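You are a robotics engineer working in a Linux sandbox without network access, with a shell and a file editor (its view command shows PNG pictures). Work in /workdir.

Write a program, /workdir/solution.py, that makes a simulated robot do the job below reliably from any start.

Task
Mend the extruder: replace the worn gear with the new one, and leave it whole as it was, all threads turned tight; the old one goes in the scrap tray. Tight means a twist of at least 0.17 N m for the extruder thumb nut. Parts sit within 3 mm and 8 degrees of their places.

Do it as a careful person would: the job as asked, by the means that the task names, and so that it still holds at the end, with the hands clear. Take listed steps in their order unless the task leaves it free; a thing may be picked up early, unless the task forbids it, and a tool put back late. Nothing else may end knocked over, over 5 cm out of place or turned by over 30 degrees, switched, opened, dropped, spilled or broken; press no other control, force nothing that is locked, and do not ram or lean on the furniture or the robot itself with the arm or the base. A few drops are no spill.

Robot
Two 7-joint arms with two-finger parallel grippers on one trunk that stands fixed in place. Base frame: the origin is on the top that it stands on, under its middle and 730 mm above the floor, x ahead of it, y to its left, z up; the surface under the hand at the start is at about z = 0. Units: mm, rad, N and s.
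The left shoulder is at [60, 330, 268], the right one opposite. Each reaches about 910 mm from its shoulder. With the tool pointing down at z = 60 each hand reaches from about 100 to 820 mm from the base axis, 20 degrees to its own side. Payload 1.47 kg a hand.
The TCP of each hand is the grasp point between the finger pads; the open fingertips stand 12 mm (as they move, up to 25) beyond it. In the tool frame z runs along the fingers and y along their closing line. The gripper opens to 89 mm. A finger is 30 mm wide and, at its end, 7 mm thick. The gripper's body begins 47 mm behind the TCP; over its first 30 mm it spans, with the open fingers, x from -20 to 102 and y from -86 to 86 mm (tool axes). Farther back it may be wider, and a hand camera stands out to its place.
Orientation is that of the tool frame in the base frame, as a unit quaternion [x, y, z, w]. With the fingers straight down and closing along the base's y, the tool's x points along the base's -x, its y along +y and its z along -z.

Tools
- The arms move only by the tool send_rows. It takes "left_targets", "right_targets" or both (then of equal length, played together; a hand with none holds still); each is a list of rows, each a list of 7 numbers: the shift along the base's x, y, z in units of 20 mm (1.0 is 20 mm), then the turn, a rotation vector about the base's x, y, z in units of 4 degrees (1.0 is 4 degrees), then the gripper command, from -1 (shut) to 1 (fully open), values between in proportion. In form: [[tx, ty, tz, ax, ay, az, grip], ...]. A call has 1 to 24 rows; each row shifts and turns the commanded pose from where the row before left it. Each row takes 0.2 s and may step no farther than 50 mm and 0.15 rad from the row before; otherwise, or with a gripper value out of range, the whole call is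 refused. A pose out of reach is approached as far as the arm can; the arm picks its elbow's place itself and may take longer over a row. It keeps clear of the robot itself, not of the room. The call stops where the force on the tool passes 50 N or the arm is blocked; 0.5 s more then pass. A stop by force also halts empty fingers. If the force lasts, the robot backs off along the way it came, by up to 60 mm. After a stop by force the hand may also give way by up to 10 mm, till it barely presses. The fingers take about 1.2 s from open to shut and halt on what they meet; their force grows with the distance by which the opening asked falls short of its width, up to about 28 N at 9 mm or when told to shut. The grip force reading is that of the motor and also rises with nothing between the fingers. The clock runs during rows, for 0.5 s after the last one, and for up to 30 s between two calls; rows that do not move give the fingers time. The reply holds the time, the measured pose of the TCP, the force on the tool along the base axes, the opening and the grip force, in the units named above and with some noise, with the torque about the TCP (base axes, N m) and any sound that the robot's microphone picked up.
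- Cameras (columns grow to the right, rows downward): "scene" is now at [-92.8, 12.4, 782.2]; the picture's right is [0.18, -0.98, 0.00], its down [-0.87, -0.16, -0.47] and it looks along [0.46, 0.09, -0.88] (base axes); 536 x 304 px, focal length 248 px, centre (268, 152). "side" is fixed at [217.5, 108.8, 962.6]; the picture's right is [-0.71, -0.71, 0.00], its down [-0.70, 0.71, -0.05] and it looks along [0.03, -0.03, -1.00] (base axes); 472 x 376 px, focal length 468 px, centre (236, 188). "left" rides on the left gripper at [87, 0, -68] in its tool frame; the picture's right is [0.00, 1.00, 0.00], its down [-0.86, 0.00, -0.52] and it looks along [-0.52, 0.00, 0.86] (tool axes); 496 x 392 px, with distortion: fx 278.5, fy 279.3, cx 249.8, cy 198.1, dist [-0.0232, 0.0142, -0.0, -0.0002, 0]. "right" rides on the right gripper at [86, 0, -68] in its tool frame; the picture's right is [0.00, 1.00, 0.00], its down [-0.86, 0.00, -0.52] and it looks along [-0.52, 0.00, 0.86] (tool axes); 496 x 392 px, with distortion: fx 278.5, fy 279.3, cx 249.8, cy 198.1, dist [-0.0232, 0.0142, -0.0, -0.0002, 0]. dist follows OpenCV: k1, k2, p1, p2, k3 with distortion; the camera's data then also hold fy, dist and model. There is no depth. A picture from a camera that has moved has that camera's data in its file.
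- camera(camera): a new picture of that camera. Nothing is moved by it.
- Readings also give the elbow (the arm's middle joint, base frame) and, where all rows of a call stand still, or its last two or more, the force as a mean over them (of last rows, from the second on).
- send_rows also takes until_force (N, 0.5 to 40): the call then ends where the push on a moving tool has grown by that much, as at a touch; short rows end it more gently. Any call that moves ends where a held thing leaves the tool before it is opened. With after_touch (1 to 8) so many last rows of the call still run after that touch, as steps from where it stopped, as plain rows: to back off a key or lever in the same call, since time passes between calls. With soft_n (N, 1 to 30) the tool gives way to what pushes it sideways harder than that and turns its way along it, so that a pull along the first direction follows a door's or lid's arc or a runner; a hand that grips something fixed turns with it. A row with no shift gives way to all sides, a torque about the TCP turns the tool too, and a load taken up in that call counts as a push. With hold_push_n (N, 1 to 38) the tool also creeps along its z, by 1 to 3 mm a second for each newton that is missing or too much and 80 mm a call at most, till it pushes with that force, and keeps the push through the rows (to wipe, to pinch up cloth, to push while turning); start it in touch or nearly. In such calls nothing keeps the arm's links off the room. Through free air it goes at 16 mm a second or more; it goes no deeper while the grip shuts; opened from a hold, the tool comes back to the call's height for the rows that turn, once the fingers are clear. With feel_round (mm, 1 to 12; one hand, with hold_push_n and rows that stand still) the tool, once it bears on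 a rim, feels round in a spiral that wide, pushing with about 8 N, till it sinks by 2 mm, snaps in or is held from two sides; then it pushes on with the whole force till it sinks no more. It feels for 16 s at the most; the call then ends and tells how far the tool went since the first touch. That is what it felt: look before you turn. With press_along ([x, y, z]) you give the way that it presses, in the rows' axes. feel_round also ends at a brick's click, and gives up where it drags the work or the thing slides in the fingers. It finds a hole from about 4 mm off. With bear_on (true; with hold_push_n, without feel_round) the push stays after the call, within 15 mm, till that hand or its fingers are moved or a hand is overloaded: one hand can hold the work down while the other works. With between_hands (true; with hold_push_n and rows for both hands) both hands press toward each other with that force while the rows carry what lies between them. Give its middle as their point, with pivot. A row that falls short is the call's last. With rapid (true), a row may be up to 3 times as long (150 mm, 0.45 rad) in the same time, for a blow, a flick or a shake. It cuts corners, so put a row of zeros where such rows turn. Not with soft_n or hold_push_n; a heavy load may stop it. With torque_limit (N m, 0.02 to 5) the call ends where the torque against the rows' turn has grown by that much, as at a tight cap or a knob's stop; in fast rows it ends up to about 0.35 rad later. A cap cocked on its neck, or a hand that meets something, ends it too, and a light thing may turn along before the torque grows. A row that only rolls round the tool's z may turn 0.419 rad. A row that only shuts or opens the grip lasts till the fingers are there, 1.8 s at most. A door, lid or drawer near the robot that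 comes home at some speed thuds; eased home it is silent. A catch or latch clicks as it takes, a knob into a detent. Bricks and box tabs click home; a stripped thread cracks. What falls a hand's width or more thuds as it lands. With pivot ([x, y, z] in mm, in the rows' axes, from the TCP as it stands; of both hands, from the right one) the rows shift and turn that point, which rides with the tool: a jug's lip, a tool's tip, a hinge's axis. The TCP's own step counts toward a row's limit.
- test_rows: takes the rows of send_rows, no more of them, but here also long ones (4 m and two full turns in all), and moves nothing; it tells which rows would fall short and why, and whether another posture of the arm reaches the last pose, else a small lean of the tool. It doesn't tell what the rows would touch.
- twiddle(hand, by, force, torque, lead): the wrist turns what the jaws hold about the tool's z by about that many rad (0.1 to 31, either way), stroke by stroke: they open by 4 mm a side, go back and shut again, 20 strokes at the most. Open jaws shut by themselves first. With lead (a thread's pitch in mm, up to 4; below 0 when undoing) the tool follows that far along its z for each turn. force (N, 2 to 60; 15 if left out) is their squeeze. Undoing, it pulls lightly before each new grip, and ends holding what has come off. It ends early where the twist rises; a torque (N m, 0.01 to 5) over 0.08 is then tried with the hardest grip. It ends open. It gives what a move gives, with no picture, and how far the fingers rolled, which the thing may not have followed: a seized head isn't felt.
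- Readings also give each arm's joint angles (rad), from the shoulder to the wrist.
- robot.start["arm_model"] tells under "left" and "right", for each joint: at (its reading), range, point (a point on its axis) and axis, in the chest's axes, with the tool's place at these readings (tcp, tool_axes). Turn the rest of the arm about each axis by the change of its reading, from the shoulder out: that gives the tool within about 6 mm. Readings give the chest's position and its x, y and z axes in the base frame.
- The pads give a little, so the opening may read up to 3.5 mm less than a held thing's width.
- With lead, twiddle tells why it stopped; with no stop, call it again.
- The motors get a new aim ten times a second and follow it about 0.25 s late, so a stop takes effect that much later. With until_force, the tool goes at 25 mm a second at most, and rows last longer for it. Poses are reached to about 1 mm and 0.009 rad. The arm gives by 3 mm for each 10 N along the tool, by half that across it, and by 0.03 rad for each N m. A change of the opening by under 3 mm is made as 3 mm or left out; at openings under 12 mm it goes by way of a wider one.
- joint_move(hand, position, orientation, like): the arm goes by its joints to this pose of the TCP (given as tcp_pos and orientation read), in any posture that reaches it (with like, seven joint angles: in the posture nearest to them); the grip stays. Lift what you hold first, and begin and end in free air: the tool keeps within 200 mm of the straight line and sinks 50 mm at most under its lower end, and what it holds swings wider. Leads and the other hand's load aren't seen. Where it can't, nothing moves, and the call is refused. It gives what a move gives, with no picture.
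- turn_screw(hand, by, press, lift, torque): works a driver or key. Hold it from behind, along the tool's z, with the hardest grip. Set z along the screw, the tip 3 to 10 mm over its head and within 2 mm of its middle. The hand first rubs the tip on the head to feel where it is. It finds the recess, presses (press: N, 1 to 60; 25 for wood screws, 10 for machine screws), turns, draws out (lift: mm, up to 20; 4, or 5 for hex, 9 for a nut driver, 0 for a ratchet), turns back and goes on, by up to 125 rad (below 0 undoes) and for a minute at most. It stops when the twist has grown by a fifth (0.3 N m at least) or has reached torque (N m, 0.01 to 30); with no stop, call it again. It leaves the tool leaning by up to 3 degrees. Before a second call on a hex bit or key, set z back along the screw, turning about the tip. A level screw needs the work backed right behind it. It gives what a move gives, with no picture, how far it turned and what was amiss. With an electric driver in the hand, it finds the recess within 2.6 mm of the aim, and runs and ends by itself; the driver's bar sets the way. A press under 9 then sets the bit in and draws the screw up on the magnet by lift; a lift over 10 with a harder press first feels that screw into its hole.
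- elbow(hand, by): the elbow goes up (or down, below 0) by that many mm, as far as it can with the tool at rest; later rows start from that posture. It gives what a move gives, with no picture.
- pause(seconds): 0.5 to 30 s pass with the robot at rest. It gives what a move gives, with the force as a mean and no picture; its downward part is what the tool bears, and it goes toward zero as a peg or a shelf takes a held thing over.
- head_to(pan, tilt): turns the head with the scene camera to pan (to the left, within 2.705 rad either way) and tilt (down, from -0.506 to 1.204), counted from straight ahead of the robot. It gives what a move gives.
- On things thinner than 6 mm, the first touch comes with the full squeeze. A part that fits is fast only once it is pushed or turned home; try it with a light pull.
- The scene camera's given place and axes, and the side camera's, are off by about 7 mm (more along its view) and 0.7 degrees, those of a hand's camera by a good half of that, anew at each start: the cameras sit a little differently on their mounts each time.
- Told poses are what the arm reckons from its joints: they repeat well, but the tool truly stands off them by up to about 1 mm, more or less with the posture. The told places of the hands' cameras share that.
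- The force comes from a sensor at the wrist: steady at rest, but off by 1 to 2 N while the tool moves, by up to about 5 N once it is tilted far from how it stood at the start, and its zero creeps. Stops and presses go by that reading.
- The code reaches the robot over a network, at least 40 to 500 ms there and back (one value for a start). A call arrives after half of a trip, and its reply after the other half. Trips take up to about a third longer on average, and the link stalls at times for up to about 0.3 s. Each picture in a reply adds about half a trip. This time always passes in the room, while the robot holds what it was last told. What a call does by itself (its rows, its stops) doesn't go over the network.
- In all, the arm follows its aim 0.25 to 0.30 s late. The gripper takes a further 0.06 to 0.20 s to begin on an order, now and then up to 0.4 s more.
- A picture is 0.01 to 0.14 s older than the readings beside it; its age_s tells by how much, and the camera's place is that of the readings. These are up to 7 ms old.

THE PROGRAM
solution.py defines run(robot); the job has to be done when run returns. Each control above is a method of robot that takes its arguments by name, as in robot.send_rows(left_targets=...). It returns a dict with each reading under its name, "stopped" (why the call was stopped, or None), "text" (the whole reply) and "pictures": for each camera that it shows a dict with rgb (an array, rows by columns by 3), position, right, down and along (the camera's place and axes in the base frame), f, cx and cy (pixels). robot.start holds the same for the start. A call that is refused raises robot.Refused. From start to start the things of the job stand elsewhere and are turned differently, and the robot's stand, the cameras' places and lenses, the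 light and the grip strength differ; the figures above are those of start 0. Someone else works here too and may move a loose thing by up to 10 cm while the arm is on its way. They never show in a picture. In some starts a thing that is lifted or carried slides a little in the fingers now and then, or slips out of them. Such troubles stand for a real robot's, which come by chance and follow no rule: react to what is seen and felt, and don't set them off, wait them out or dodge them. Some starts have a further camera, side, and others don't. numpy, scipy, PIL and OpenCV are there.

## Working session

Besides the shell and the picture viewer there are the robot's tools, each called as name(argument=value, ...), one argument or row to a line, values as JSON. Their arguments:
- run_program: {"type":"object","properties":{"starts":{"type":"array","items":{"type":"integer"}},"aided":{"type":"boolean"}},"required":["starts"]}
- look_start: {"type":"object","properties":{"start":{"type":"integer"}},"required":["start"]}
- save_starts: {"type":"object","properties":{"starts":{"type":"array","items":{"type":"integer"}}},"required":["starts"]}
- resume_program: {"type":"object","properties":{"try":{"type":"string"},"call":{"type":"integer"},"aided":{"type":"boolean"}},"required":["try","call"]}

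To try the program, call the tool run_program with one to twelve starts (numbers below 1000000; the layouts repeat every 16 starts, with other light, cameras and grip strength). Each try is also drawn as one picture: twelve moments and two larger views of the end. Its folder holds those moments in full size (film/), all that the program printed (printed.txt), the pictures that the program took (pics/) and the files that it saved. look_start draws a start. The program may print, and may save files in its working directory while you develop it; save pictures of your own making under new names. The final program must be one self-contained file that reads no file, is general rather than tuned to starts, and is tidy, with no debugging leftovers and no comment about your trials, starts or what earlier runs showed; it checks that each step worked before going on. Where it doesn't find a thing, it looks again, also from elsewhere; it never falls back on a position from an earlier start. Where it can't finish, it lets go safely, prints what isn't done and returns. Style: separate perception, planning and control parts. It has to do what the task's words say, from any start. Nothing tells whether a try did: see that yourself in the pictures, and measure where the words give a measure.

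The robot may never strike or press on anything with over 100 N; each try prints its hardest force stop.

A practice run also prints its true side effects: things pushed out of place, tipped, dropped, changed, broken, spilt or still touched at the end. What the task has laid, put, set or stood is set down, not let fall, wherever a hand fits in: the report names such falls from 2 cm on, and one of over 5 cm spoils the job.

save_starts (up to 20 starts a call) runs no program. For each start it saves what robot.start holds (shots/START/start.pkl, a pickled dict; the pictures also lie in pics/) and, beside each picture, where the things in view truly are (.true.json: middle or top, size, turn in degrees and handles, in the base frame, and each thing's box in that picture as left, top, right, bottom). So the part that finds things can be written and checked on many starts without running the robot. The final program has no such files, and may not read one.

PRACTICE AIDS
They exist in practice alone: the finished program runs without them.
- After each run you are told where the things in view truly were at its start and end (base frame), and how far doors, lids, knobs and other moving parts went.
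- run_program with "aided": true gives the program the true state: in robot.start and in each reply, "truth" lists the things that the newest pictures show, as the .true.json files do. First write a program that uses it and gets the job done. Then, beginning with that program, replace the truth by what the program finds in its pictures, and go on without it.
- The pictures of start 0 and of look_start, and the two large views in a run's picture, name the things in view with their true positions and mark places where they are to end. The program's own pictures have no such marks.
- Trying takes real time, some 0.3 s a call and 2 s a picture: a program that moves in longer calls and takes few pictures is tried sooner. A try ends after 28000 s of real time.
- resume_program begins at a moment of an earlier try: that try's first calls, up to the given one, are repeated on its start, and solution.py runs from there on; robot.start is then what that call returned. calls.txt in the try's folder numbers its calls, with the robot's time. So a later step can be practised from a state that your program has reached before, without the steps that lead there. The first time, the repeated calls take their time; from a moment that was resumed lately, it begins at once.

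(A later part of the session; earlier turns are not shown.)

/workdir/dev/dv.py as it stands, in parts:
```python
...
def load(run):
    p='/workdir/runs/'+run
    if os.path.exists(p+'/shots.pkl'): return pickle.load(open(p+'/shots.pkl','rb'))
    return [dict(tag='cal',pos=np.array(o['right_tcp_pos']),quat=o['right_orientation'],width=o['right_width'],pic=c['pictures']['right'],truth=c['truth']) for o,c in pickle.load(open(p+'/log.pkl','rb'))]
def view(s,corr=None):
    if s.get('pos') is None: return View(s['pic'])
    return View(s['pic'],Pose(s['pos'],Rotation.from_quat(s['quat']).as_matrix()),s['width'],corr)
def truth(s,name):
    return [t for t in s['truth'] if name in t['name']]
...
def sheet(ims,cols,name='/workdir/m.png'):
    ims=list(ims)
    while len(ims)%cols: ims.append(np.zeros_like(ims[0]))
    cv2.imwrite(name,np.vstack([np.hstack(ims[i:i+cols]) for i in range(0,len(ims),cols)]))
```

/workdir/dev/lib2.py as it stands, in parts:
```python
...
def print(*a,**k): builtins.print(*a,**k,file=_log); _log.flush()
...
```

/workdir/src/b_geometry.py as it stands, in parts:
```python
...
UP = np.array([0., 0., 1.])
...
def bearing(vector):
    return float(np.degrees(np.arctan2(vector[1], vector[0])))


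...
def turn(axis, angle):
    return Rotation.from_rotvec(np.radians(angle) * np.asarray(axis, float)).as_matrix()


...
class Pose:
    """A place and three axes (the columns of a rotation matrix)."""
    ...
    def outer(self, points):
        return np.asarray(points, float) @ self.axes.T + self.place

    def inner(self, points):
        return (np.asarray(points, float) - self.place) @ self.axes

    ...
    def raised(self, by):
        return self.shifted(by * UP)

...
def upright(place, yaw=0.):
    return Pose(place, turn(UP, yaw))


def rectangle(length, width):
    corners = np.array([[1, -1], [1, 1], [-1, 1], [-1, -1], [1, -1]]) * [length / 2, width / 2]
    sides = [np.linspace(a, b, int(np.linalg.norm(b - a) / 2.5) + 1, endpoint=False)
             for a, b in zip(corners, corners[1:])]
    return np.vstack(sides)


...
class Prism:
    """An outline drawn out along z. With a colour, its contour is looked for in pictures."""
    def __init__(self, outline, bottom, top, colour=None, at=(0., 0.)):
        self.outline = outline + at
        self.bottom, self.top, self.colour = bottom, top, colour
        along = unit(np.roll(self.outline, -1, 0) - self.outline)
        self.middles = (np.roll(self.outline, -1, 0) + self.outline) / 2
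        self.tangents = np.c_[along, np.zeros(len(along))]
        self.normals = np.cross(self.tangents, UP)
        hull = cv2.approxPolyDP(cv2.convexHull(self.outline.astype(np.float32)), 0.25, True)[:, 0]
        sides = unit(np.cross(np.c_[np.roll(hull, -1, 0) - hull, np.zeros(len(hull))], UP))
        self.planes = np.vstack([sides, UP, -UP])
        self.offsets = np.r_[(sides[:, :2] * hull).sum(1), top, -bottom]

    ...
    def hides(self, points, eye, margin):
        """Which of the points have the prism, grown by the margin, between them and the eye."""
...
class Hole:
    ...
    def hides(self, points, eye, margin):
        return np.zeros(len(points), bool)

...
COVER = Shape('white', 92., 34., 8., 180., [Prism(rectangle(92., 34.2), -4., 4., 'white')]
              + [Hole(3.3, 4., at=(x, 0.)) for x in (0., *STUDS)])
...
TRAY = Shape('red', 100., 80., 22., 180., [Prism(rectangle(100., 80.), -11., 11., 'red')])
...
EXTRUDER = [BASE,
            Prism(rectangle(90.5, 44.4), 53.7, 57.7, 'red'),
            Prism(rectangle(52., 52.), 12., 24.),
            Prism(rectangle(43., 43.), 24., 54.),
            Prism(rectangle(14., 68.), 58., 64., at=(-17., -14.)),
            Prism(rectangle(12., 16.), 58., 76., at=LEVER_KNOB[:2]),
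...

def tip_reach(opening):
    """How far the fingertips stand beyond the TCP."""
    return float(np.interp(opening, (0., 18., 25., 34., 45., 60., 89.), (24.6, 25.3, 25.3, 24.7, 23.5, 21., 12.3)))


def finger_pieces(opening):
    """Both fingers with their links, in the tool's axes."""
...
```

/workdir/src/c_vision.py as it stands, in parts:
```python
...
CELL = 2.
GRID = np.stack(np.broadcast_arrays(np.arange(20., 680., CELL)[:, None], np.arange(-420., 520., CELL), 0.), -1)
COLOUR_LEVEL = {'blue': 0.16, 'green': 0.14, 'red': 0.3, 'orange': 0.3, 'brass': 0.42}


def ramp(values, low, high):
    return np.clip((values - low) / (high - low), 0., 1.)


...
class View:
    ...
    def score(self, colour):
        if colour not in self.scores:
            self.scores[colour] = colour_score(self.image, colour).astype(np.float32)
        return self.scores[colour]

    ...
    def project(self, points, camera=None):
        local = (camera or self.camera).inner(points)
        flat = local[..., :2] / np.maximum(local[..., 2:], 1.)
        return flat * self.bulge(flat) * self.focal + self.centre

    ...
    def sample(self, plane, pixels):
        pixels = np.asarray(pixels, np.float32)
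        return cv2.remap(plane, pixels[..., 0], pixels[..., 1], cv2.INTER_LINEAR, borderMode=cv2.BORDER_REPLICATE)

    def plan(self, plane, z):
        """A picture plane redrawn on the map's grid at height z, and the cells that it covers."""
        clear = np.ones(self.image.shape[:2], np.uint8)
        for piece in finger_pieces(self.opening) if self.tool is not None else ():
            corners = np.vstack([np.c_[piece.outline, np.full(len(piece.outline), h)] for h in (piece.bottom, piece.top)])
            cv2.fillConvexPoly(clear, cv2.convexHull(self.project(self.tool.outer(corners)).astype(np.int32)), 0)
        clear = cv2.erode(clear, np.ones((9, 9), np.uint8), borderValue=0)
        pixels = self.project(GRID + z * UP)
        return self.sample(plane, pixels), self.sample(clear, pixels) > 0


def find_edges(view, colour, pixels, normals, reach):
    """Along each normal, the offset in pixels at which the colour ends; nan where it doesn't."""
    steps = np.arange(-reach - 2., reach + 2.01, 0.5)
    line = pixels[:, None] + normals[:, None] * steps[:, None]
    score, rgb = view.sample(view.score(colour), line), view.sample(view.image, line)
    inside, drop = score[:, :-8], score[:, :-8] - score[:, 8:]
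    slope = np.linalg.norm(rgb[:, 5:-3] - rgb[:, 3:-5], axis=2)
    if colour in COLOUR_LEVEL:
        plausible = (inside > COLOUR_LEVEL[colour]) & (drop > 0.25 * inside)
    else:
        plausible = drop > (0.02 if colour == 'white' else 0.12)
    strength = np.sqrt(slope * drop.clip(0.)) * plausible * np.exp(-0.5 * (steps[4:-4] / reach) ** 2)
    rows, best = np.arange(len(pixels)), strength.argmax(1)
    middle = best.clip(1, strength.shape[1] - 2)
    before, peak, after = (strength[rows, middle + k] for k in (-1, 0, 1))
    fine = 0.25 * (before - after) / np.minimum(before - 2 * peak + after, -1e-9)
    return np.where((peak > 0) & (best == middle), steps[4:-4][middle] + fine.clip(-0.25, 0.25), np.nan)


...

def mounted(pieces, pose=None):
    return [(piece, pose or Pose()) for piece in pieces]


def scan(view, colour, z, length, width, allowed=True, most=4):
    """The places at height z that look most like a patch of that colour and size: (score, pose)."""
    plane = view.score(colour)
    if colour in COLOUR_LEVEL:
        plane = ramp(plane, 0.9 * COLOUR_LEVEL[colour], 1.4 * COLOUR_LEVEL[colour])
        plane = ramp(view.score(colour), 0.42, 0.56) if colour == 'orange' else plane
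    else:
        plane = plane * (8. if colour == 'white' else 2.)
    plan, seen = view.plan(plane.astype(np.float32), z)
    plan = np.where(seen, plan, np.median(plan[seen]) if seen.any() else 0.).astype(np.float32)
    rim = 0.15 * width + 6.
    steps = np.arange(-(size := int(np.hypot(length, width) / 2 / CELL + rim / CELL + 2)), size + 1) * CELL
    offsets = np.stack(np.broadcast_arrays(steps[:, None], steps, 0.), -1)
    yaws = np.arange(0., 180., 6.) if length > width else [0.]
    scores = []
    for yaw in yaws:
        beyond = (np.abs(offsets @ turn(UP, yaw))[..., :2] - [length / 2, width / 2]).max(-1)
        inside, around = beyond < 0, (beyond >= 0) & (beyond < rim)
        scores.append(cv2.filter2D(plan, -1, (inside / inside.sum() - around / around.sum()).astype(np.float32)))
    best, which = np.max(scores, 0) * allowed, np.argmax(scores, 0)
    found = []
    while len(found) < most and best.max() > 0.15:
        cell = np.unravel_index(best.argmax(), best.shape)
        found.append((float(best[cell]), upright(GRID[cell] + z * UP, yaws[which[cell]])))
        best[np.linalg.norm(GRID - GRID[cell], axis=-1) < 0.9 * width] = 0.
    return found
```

View /workdir/m.png

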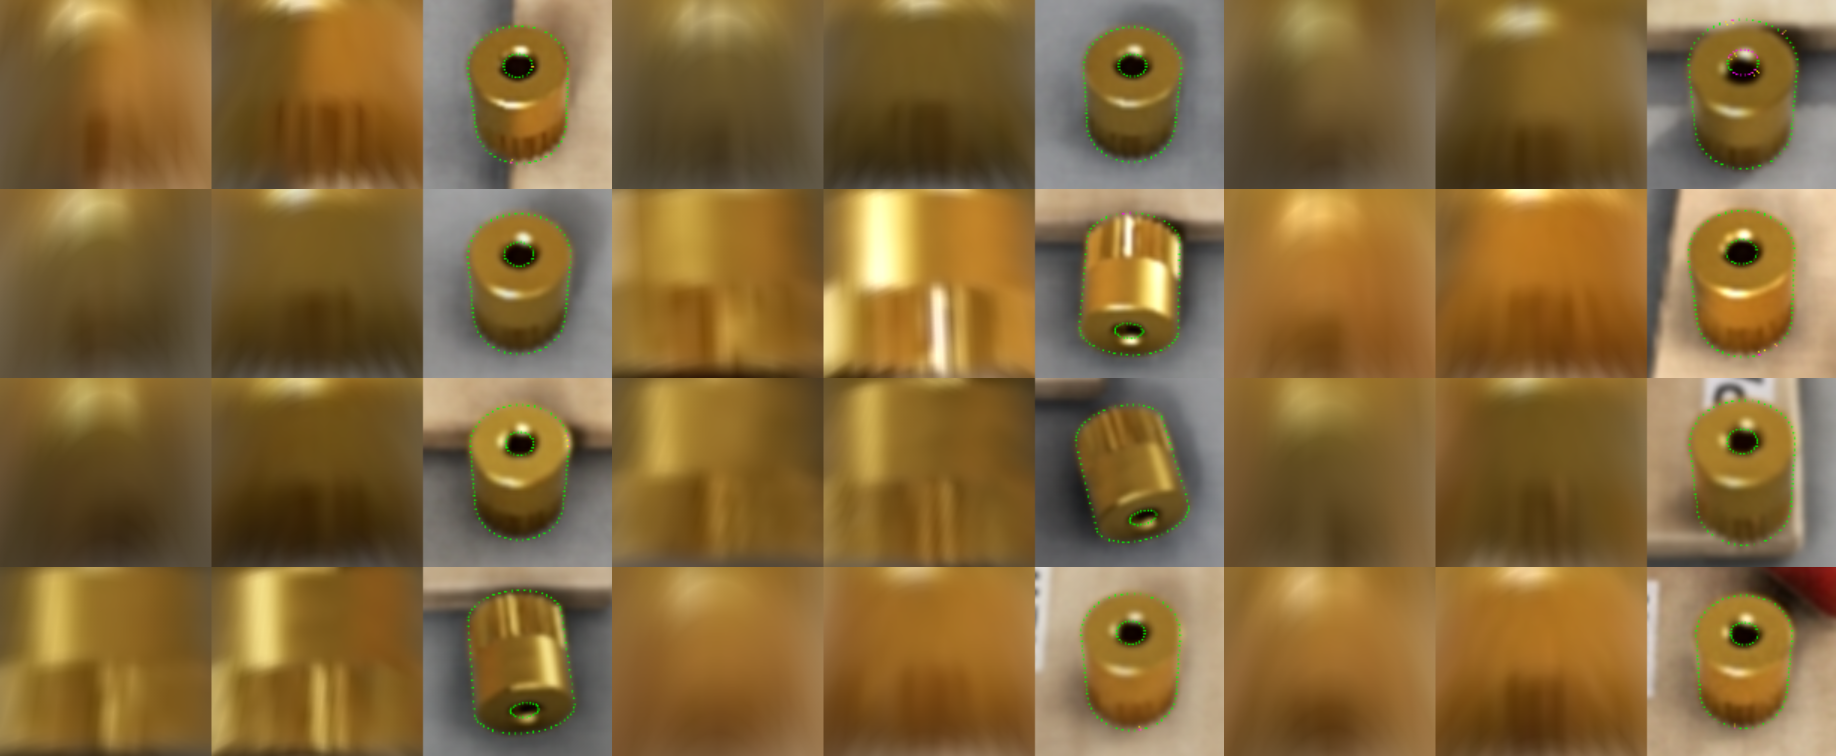

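```bash
cd /workdir; cat > dev/t5.py <<'E'
exec(open('/workdir/dev/dv.py').read())
C=pickle.load(open('dev/cal.pkl','rb'))
NS=np.arange(12,40,2)
def stripes(v,pose,NS=NS):
    eye=pose.inner(v.camera.place); a=np.arange(-50,50.1,1.); win=np.cos(np.radians(a*1.8))**2; out=[]
    for z in (np.arange(2,7.6,.5),np.arange(-8,-2.4,.5)):
        P=np.stack(np.broadcast_arrays(8.6*np.cos(np.radians(a+bearing(eye))),8.6*np.sin(np.radians(a+bearing(eye))),z[:,None]),-1)
        l=np.log(v.sample(v.image,v.project(pose.outer(P))).sum(-1)+30).mean(0); l-=np.polyval(np.polyfit(a,l,2),a)
        out.append(np.abs(np.exp(1j*NS[:,None]*np.radians(a))@(l*win))/win.sum()*1000)
    return np.array(out)
acc=[]
for r in sorted(C):
    if r[:3]!='009': continue
    S=load(r); corr=Pose(*C[r][:2]); line=r[4:]
    for i,s in enumerate(S):
        if 'gear' not in s['tag'] or not truth(s,'new gear'): continue
        t=truth(s,'new gear')[0]; v=view(s,corr)
        if s['pos'][2]-t['centre'][2]>75 or i>14: continue
        axs=[np.eye(3)] if t['tilt']<20 else [turn(UP,a)@turn([0,1,0],90) for a in (60,90,120)]
        f=max((fit([v],mounted(NEW_GEAR.pieces),Pose(t['centre'],ax),(3,3,0.5,0,0,0) if t['tilt']<20 else (0.5,3,3,20,0,0),(6,4,2)) for ax in axs),key=lambda f:f.count*(2*f.support-1))
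        if not f.good: line+=' bad'; continue
        o=stripes(v,f.pose); acc.append(np.log(o[1]/o[0])); e=np.sqrt((o[:,5:9]**2).mean(1)); line+=' %s%.0f:%.1f/%.1f'%(s['tag'][0],s['pos'][2]-t['centre'][2],e[1],e[0])
    print(line)
print(NS); print(np.mean(acc,0)); print(np.percentile(acc,5,axis=0))
E
python3 dev/t5.py
```

```text
start1 g60:14.3/1.0 g27:13.0/0.6 h26:14.9/0.9 h25:56.3/0.7 g61:7.4/1.7 g60:6.0/0.8 g26:14.7/0.9 h26:7.3/0.9 h26:62.5/1.2 g60:8.4/1.4
start11 g60:11.8/1.6 g27:12.9/0.9 h27:8.7/0.5 h26:12.0/1.1 g59:4.4/0.6 g60:8.5/1.5 g25:16.1/0.3 h26:6.4/0.6 h25:7.2/0.7 g61:8.1/0.7
start13 g60:9.2/0.2 g25:8.1/1.2 h26:11.1/0.9 h25:33.2/0.9 g60:12.2/0.7 g60:8.0/0.6 g26:8.6/0.7 h26:11.0/1.1 h26:32.0/1.0 g60:7.7/0.6
start14 g59:4.8/0.2 g26:16.1/0.7 h26:14.7/0.5 h26:7.3/0.6 g60:4.3/0.6 g60:4.6/0.5 g26:6.4/1.2 h26:2.5/0.5 h25:7.0/0.6 g59:6.2/0.7
start2 g61:47.4/1.3 g26:52.7/1.2 h29:29.7/4.8 h28:32.2/5.6 g62:45.1/0.9 g60:51.6/1.3 g26:64.8/1.5 h26:42.4/4.6 h25:39.0/4.5 g62:56.1/1.0
start3 g60:6.5/0.8 g26:13.1/0.2 h26:7.5/1.1 h26:49.7/1.5 g60:6.5/1.0 g60:5.6/0.7 g26:13.6/0.6 h26:9.0/0.7 h26:52.0/0.9 g60:7.7/1.4
start4 g60:5.3/1.7 g26:7.6/0.9 h26:10.8/1.2 h26:51.6/1.8 g60:7.2/1.0 g60:2.4/0.6 g26:6.0/1.0 h26:12.1/0.5 h26:49.3/1.0 g60:11.7/1.0
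start5 g60:27.8/1.3 g26:61.2/1.7 h27:31.7/1.5 h26:18.3/1.4 g62:27.1/1.1 g60:35.0/0.8 g26:33.6/1.2 h26:17.4/1.6 h26:19.1/1.9 g62:27.3/0.7
start6 g60:15.0/0.4 g26:15.2/1.1 h26:17.4/1.6 h27:4.6/0.9 g60:4.0/0.8 g60:7.9/0.8 g26:8.4/0.7 h26:10.7/0.9 h26:3.5/0.8 g59:6.6/0.4
start7 g60:36.5/0.7 g26:69.3/2.0 h26:30.2/3.0 h26:12.0/3.0 g61:36.3/0.7 g60:38.6/0.4 g26:42.8/1.8 h26:38.0/3.2 h25:25.8/1.9 g62:36.4/0.8
start8 g60:3.6/0.6 g26:7.0/0.7 h26:5.5/0.9 h26:39.8/0.3 g60:9.2/0.9 g60:2.8/0.6 g26:8.2/1.1 h26:5.6/0.4 h26:42.5/0.7 g60:4.5/0.9
start9 g61:13.9/0.7 g37:4.0/0.9 h37:8.7/10.9 g60:4.3/1.7 g37:8.6/0.5 h37:9.6/8.0 g60:8.8/0.9 g37:5.2/0.7 h37:5.8/11.5
[12 14 16 18 20 22 24 26 28 30 32 34 36 38]
[1.21 1.51 1.97 2.54 2.89 2.81 2.64 2.46 2.4  2.26 2.24 2.02 1.8  1.86]
[-0.86 -0.35  0.18  0.87  1.19  1.3   0.81  0.55  0.48  0.13  0.17 -0.3  -0.39 -0.23]
```

```bash
cd /workdir; python3 - <<'E'
p='src/c_vision.py'; s=open(p).read()
a=s.index("    def plan(self"); b=s.index("def find_edges")
s=s[:a]+'''    def plan(self, plane, z, solids=()):
        """A picture plane redrawn on the grid at height z, and the cells that no finger or solid hides."""
        clear = np.ones(self.image.shape[:2], np.uint8)
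        fingers = [] if self.tool is None else mounted(finger_pieces(self.opening), self.tool)
        for piece, pose in [*fingers, *solids]:
            corners = pose.outer(piece.corners)
            if self.camera.inner(corners)[:, 2].min() > 5.:
                cv2.fillConvexPoly(clear, cv2.convexHull(self.project(corners).astype(np.int32)), 0)
        clear = cv2.erode(clear, np.ones((7, 7), np.uint8), borderValue=0)
        pixels = self.project(GRID + z * UP)
        return self.sample(plane, pixels), self.sample(clear, pixels) > 0


'''+s[b:]
s=s.replace('''def mounted(pieces, pose=None):
    return [(piece, pose or Pose()) for piece in pieces]


''','')
a=s.index("def scan(")
s=s[:a]+'''def scan(view, colour, z, length, width, allowed=True, solids=(), most=3):
    """The places at height z that look most like a patch of that colour and size, best first."""
    low, high = PATCH_LEVELS[colour]
    plan, seen = view.plan(ramp(view.score(colour), low, high), z, solids)
    plan = np.where(seen, plan, np.median(plan[seen]) if seen.any() else 0.).astype(np.float32)
    rim = 0.15 * width + 6.
    size = int((np.hypot(length, width) / 2 + rim) / CELL) + 2
    steps = np.arange(-size, size + 1) * CELL
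    offsets = np.stack(np.broadcast_arrays(steps[:, None], steps, 0.), -1)
    yaws = np.arange(0., 180., 6.) if length > width else [0.]
    scores = []
    for yaw in yaws:
        beyond = (np.abs(offsets @ turn(UP, yaw))[..., :2] - [length / 2, width / 2]).max(-1)
        inside, around = beyond < 0, (beyond >= 0) & (beyond < rim)
        scores.append(cv2.filter2D(plan, -1, (inside / inside.sum() - around / around.sum()).astype(np.float32)))
    best, which = np.max(scores, 0) * allowed, np.argmax(scores, 0)
    found = []
    while len(found) < most and best.max() > 0.17:
        cell = np.unravel_index(best.argmax(), best.shape)
        found.append(upright(GRID[cell] + z * UP, yaws[which[cell]]))
        best[np.linalg.norm(GRID - GRID[cell], axis=-1) < 0.9 * width] = 0.
    return found
'''
s=s.replace("'brass': 0.42}\n","""'brass': 0.42}
PATCH_LEVELS = {'blue': (0.14, 0.22), 'green': (0.12, 0.2), 'red': (0.27, 0.42), 'orange': (0.42, 0.56),
                'brass': (0.4, 0.58), 'white': (2.55, 2.75), 'dark': (-2.4, -2.2)}
""")
open(p,'w').write(s)
p='src/b_geometry.py'; s=open(p).read()
s=s.replace('''        self.planes = np.vstack([sides, UP, -UP])
''','''        self.corners = np.array([[x, y, z] for x, y in hull for z in (bottom, top)])
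        self.planes = np.vstack([sides, UP, -UP])
''').replace('''def tip_reach''','''def mounted(pieces, pose=None):
    return [(piece, pose or Pose()) for piece in pieces]


def tip_reach''')
open(p,'w').write(s)
E
cat > src/d_scene.py <<'E'
# ======================================================================================
# Perception: what is where
# ======================================================================================

BOARD_TOP = 9.


def disc(radius):
    size = 2 * int(radius / CELL) + 1
    return cv2.getStructuringElement(cv2.MORPH_ELLIPSE, (size, size))


def opened(mask, radius):
    return cv2.morphologyEx(mask.astype(np.uint8), cv2.MORPH_OPEN, disc(radius)) > 0


def closed(mask, radius):
    return cv2.morphologyEx(mask.astype(np.uint8), cv2.MORPH_CLOSE, disc(radius)) > 0


def patches(mask, least_area):
    _, labels, stats, _ = cv2.connectedComponentsWithStats(mask.astype(np.uint8))
    return mask & (stats[labels, cv2.CC_STAT_AREA] * CELL ** 2 >= least_area)


def signed_distance(mask):
    """For each cell, how far it lies outside the mask."""
    outside, inside = (cv2.distanceTransform(m.astype(np.uint8), cv2.DIST_L2, 5) for m in (~mask, mask))
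    return np.minimum(outside, 200.) * CELL - np.minimum(inside, 200.) * CELL


class Ground:
    """A map of the table top: bare, covered by a wooden board, or cluttered by something else."""

    def __init__(self):
        self.seen, self.bare, self.wood = (np.zeros(GRID.shape[:2], bool) for _ in range(3))

    def add(self, view, solids):
        high, low = view.image.max(-1), view.image.min(-1)
        r, g, b = np.moveaxis(view.image, -1, 0)
        light = np.log(high + 30.)
        rough = np.abs(cv2.GaussianBlur(light, (0, 0), 1.) - cv2.GaussianBlur(light, (0, 0), 2.5))
        grey = (high - low < 0.16 * (high + 15.)) & (high > 60.) & (rough < 0.022)
        hue = (g - b) / np.maximum(r - b, 1.)
        brown = (r - b > 0.16 * (r + 15.)) & (r - b < 0.5 * r) & (hue > 0.35) & (hue < 0.8) & (r > 90.)
        bare, seen = view.plan(grey.astype(np.uint8), 0., solids)
        wood, wood_seen = view.plan(brown.astype(np.uint8), BOARD_TOP, solids)
        near = np.linalg.norm((GRID - view.camera.place)[..., :2], axis=-1) < 1.5 * view.camera.place[2]
        self.seen |= seen & near
        self.bare |= patches(opened((bare > 0) & seen & near, 12.), 9000.)
        self.wood |= patches(opened((wood > 0) & wood_seen & near, 6.), 1500.)
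        self.to_wood = signed_distance(closed(self.wood, 16.))
        self.to_clutter = signed_distance(opened(self.seen & ~closed(self.bare | self.wood, 20.), 10.))
        self.to_covered = signed_distance(~self.bare | self.wood)

    @staticmethod
    def at(plane, points):
        cells = np.round((np.asarray(points)[..., :2] - GRID[0, 0, :2]) / CELL).astype(int)
        return plane[cells[..., 0].clip(0, plane.shape[0] - 1), cells[..., 1].clip(0, plane.shape[1] - 1)]
E
cat > dev/t6.py <<'E'
exec(open('/workdir/dev/dv.py').read())
C=pickle.load(open('dev/cal.pkl','rb'))
ims=[]
for r in ['007_start12','007_start6','007_start14','007_start15','008_start0','009_start13','009_start3','009_start11']:
    S=load(r); corr=Pose(*C[r][:2]); ext=Pose(*C[r][2:]); G=Ground(); t0=time.time()
    solids=mounted(EXTRUDER,ext)+mounted(COVER.pieces[:1],ext.raised(84))+[(Prism(rectangle(97,25),88,105),ext)]
    V=[view(s,corr) for s in S[:5 if r[:3]=='007' else 4 if r[:3]=='009' else 2]]
    t=[t for s in S for t in truth(s,'scrap tray')][0]; tr=upright(t['centre'],t['yaw']); solids+=mounted(TRAY.pieces,tr)
    for v in V: G.add(v,solids)
    im=np.zeros(GRID.shape,np.uint8)
    for v in V[::-1]:
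        p,m=v.plan(v.image,0); im[m]=p[m].clip(0,255)[:,::-1]
    o=im//2; o[G.bare]+=np.uint8([0,90,0]); o[G.to_wood<0]+=np.uint8([110,0,0]); o[G.to_clutter<0]+=np.uint8([0,0,120])
    ims.append(np.vstack([im[::-1,::-1],o[::-1,::-1]])); print(r,time.time()-t0)
sheet(ims,4)
E
python3 dev/t6.py
```

```text
007_start12 0.480027437210083
007_start6 0.4407527446746826
007_start14 0.41213488578796387
007_start15 0.43981146812438965
008_start0 0.1848897933959961
009_start13 0.3115255832672119
009_start3 0.3422071933746338
009_start11 0.3071279525756836
```

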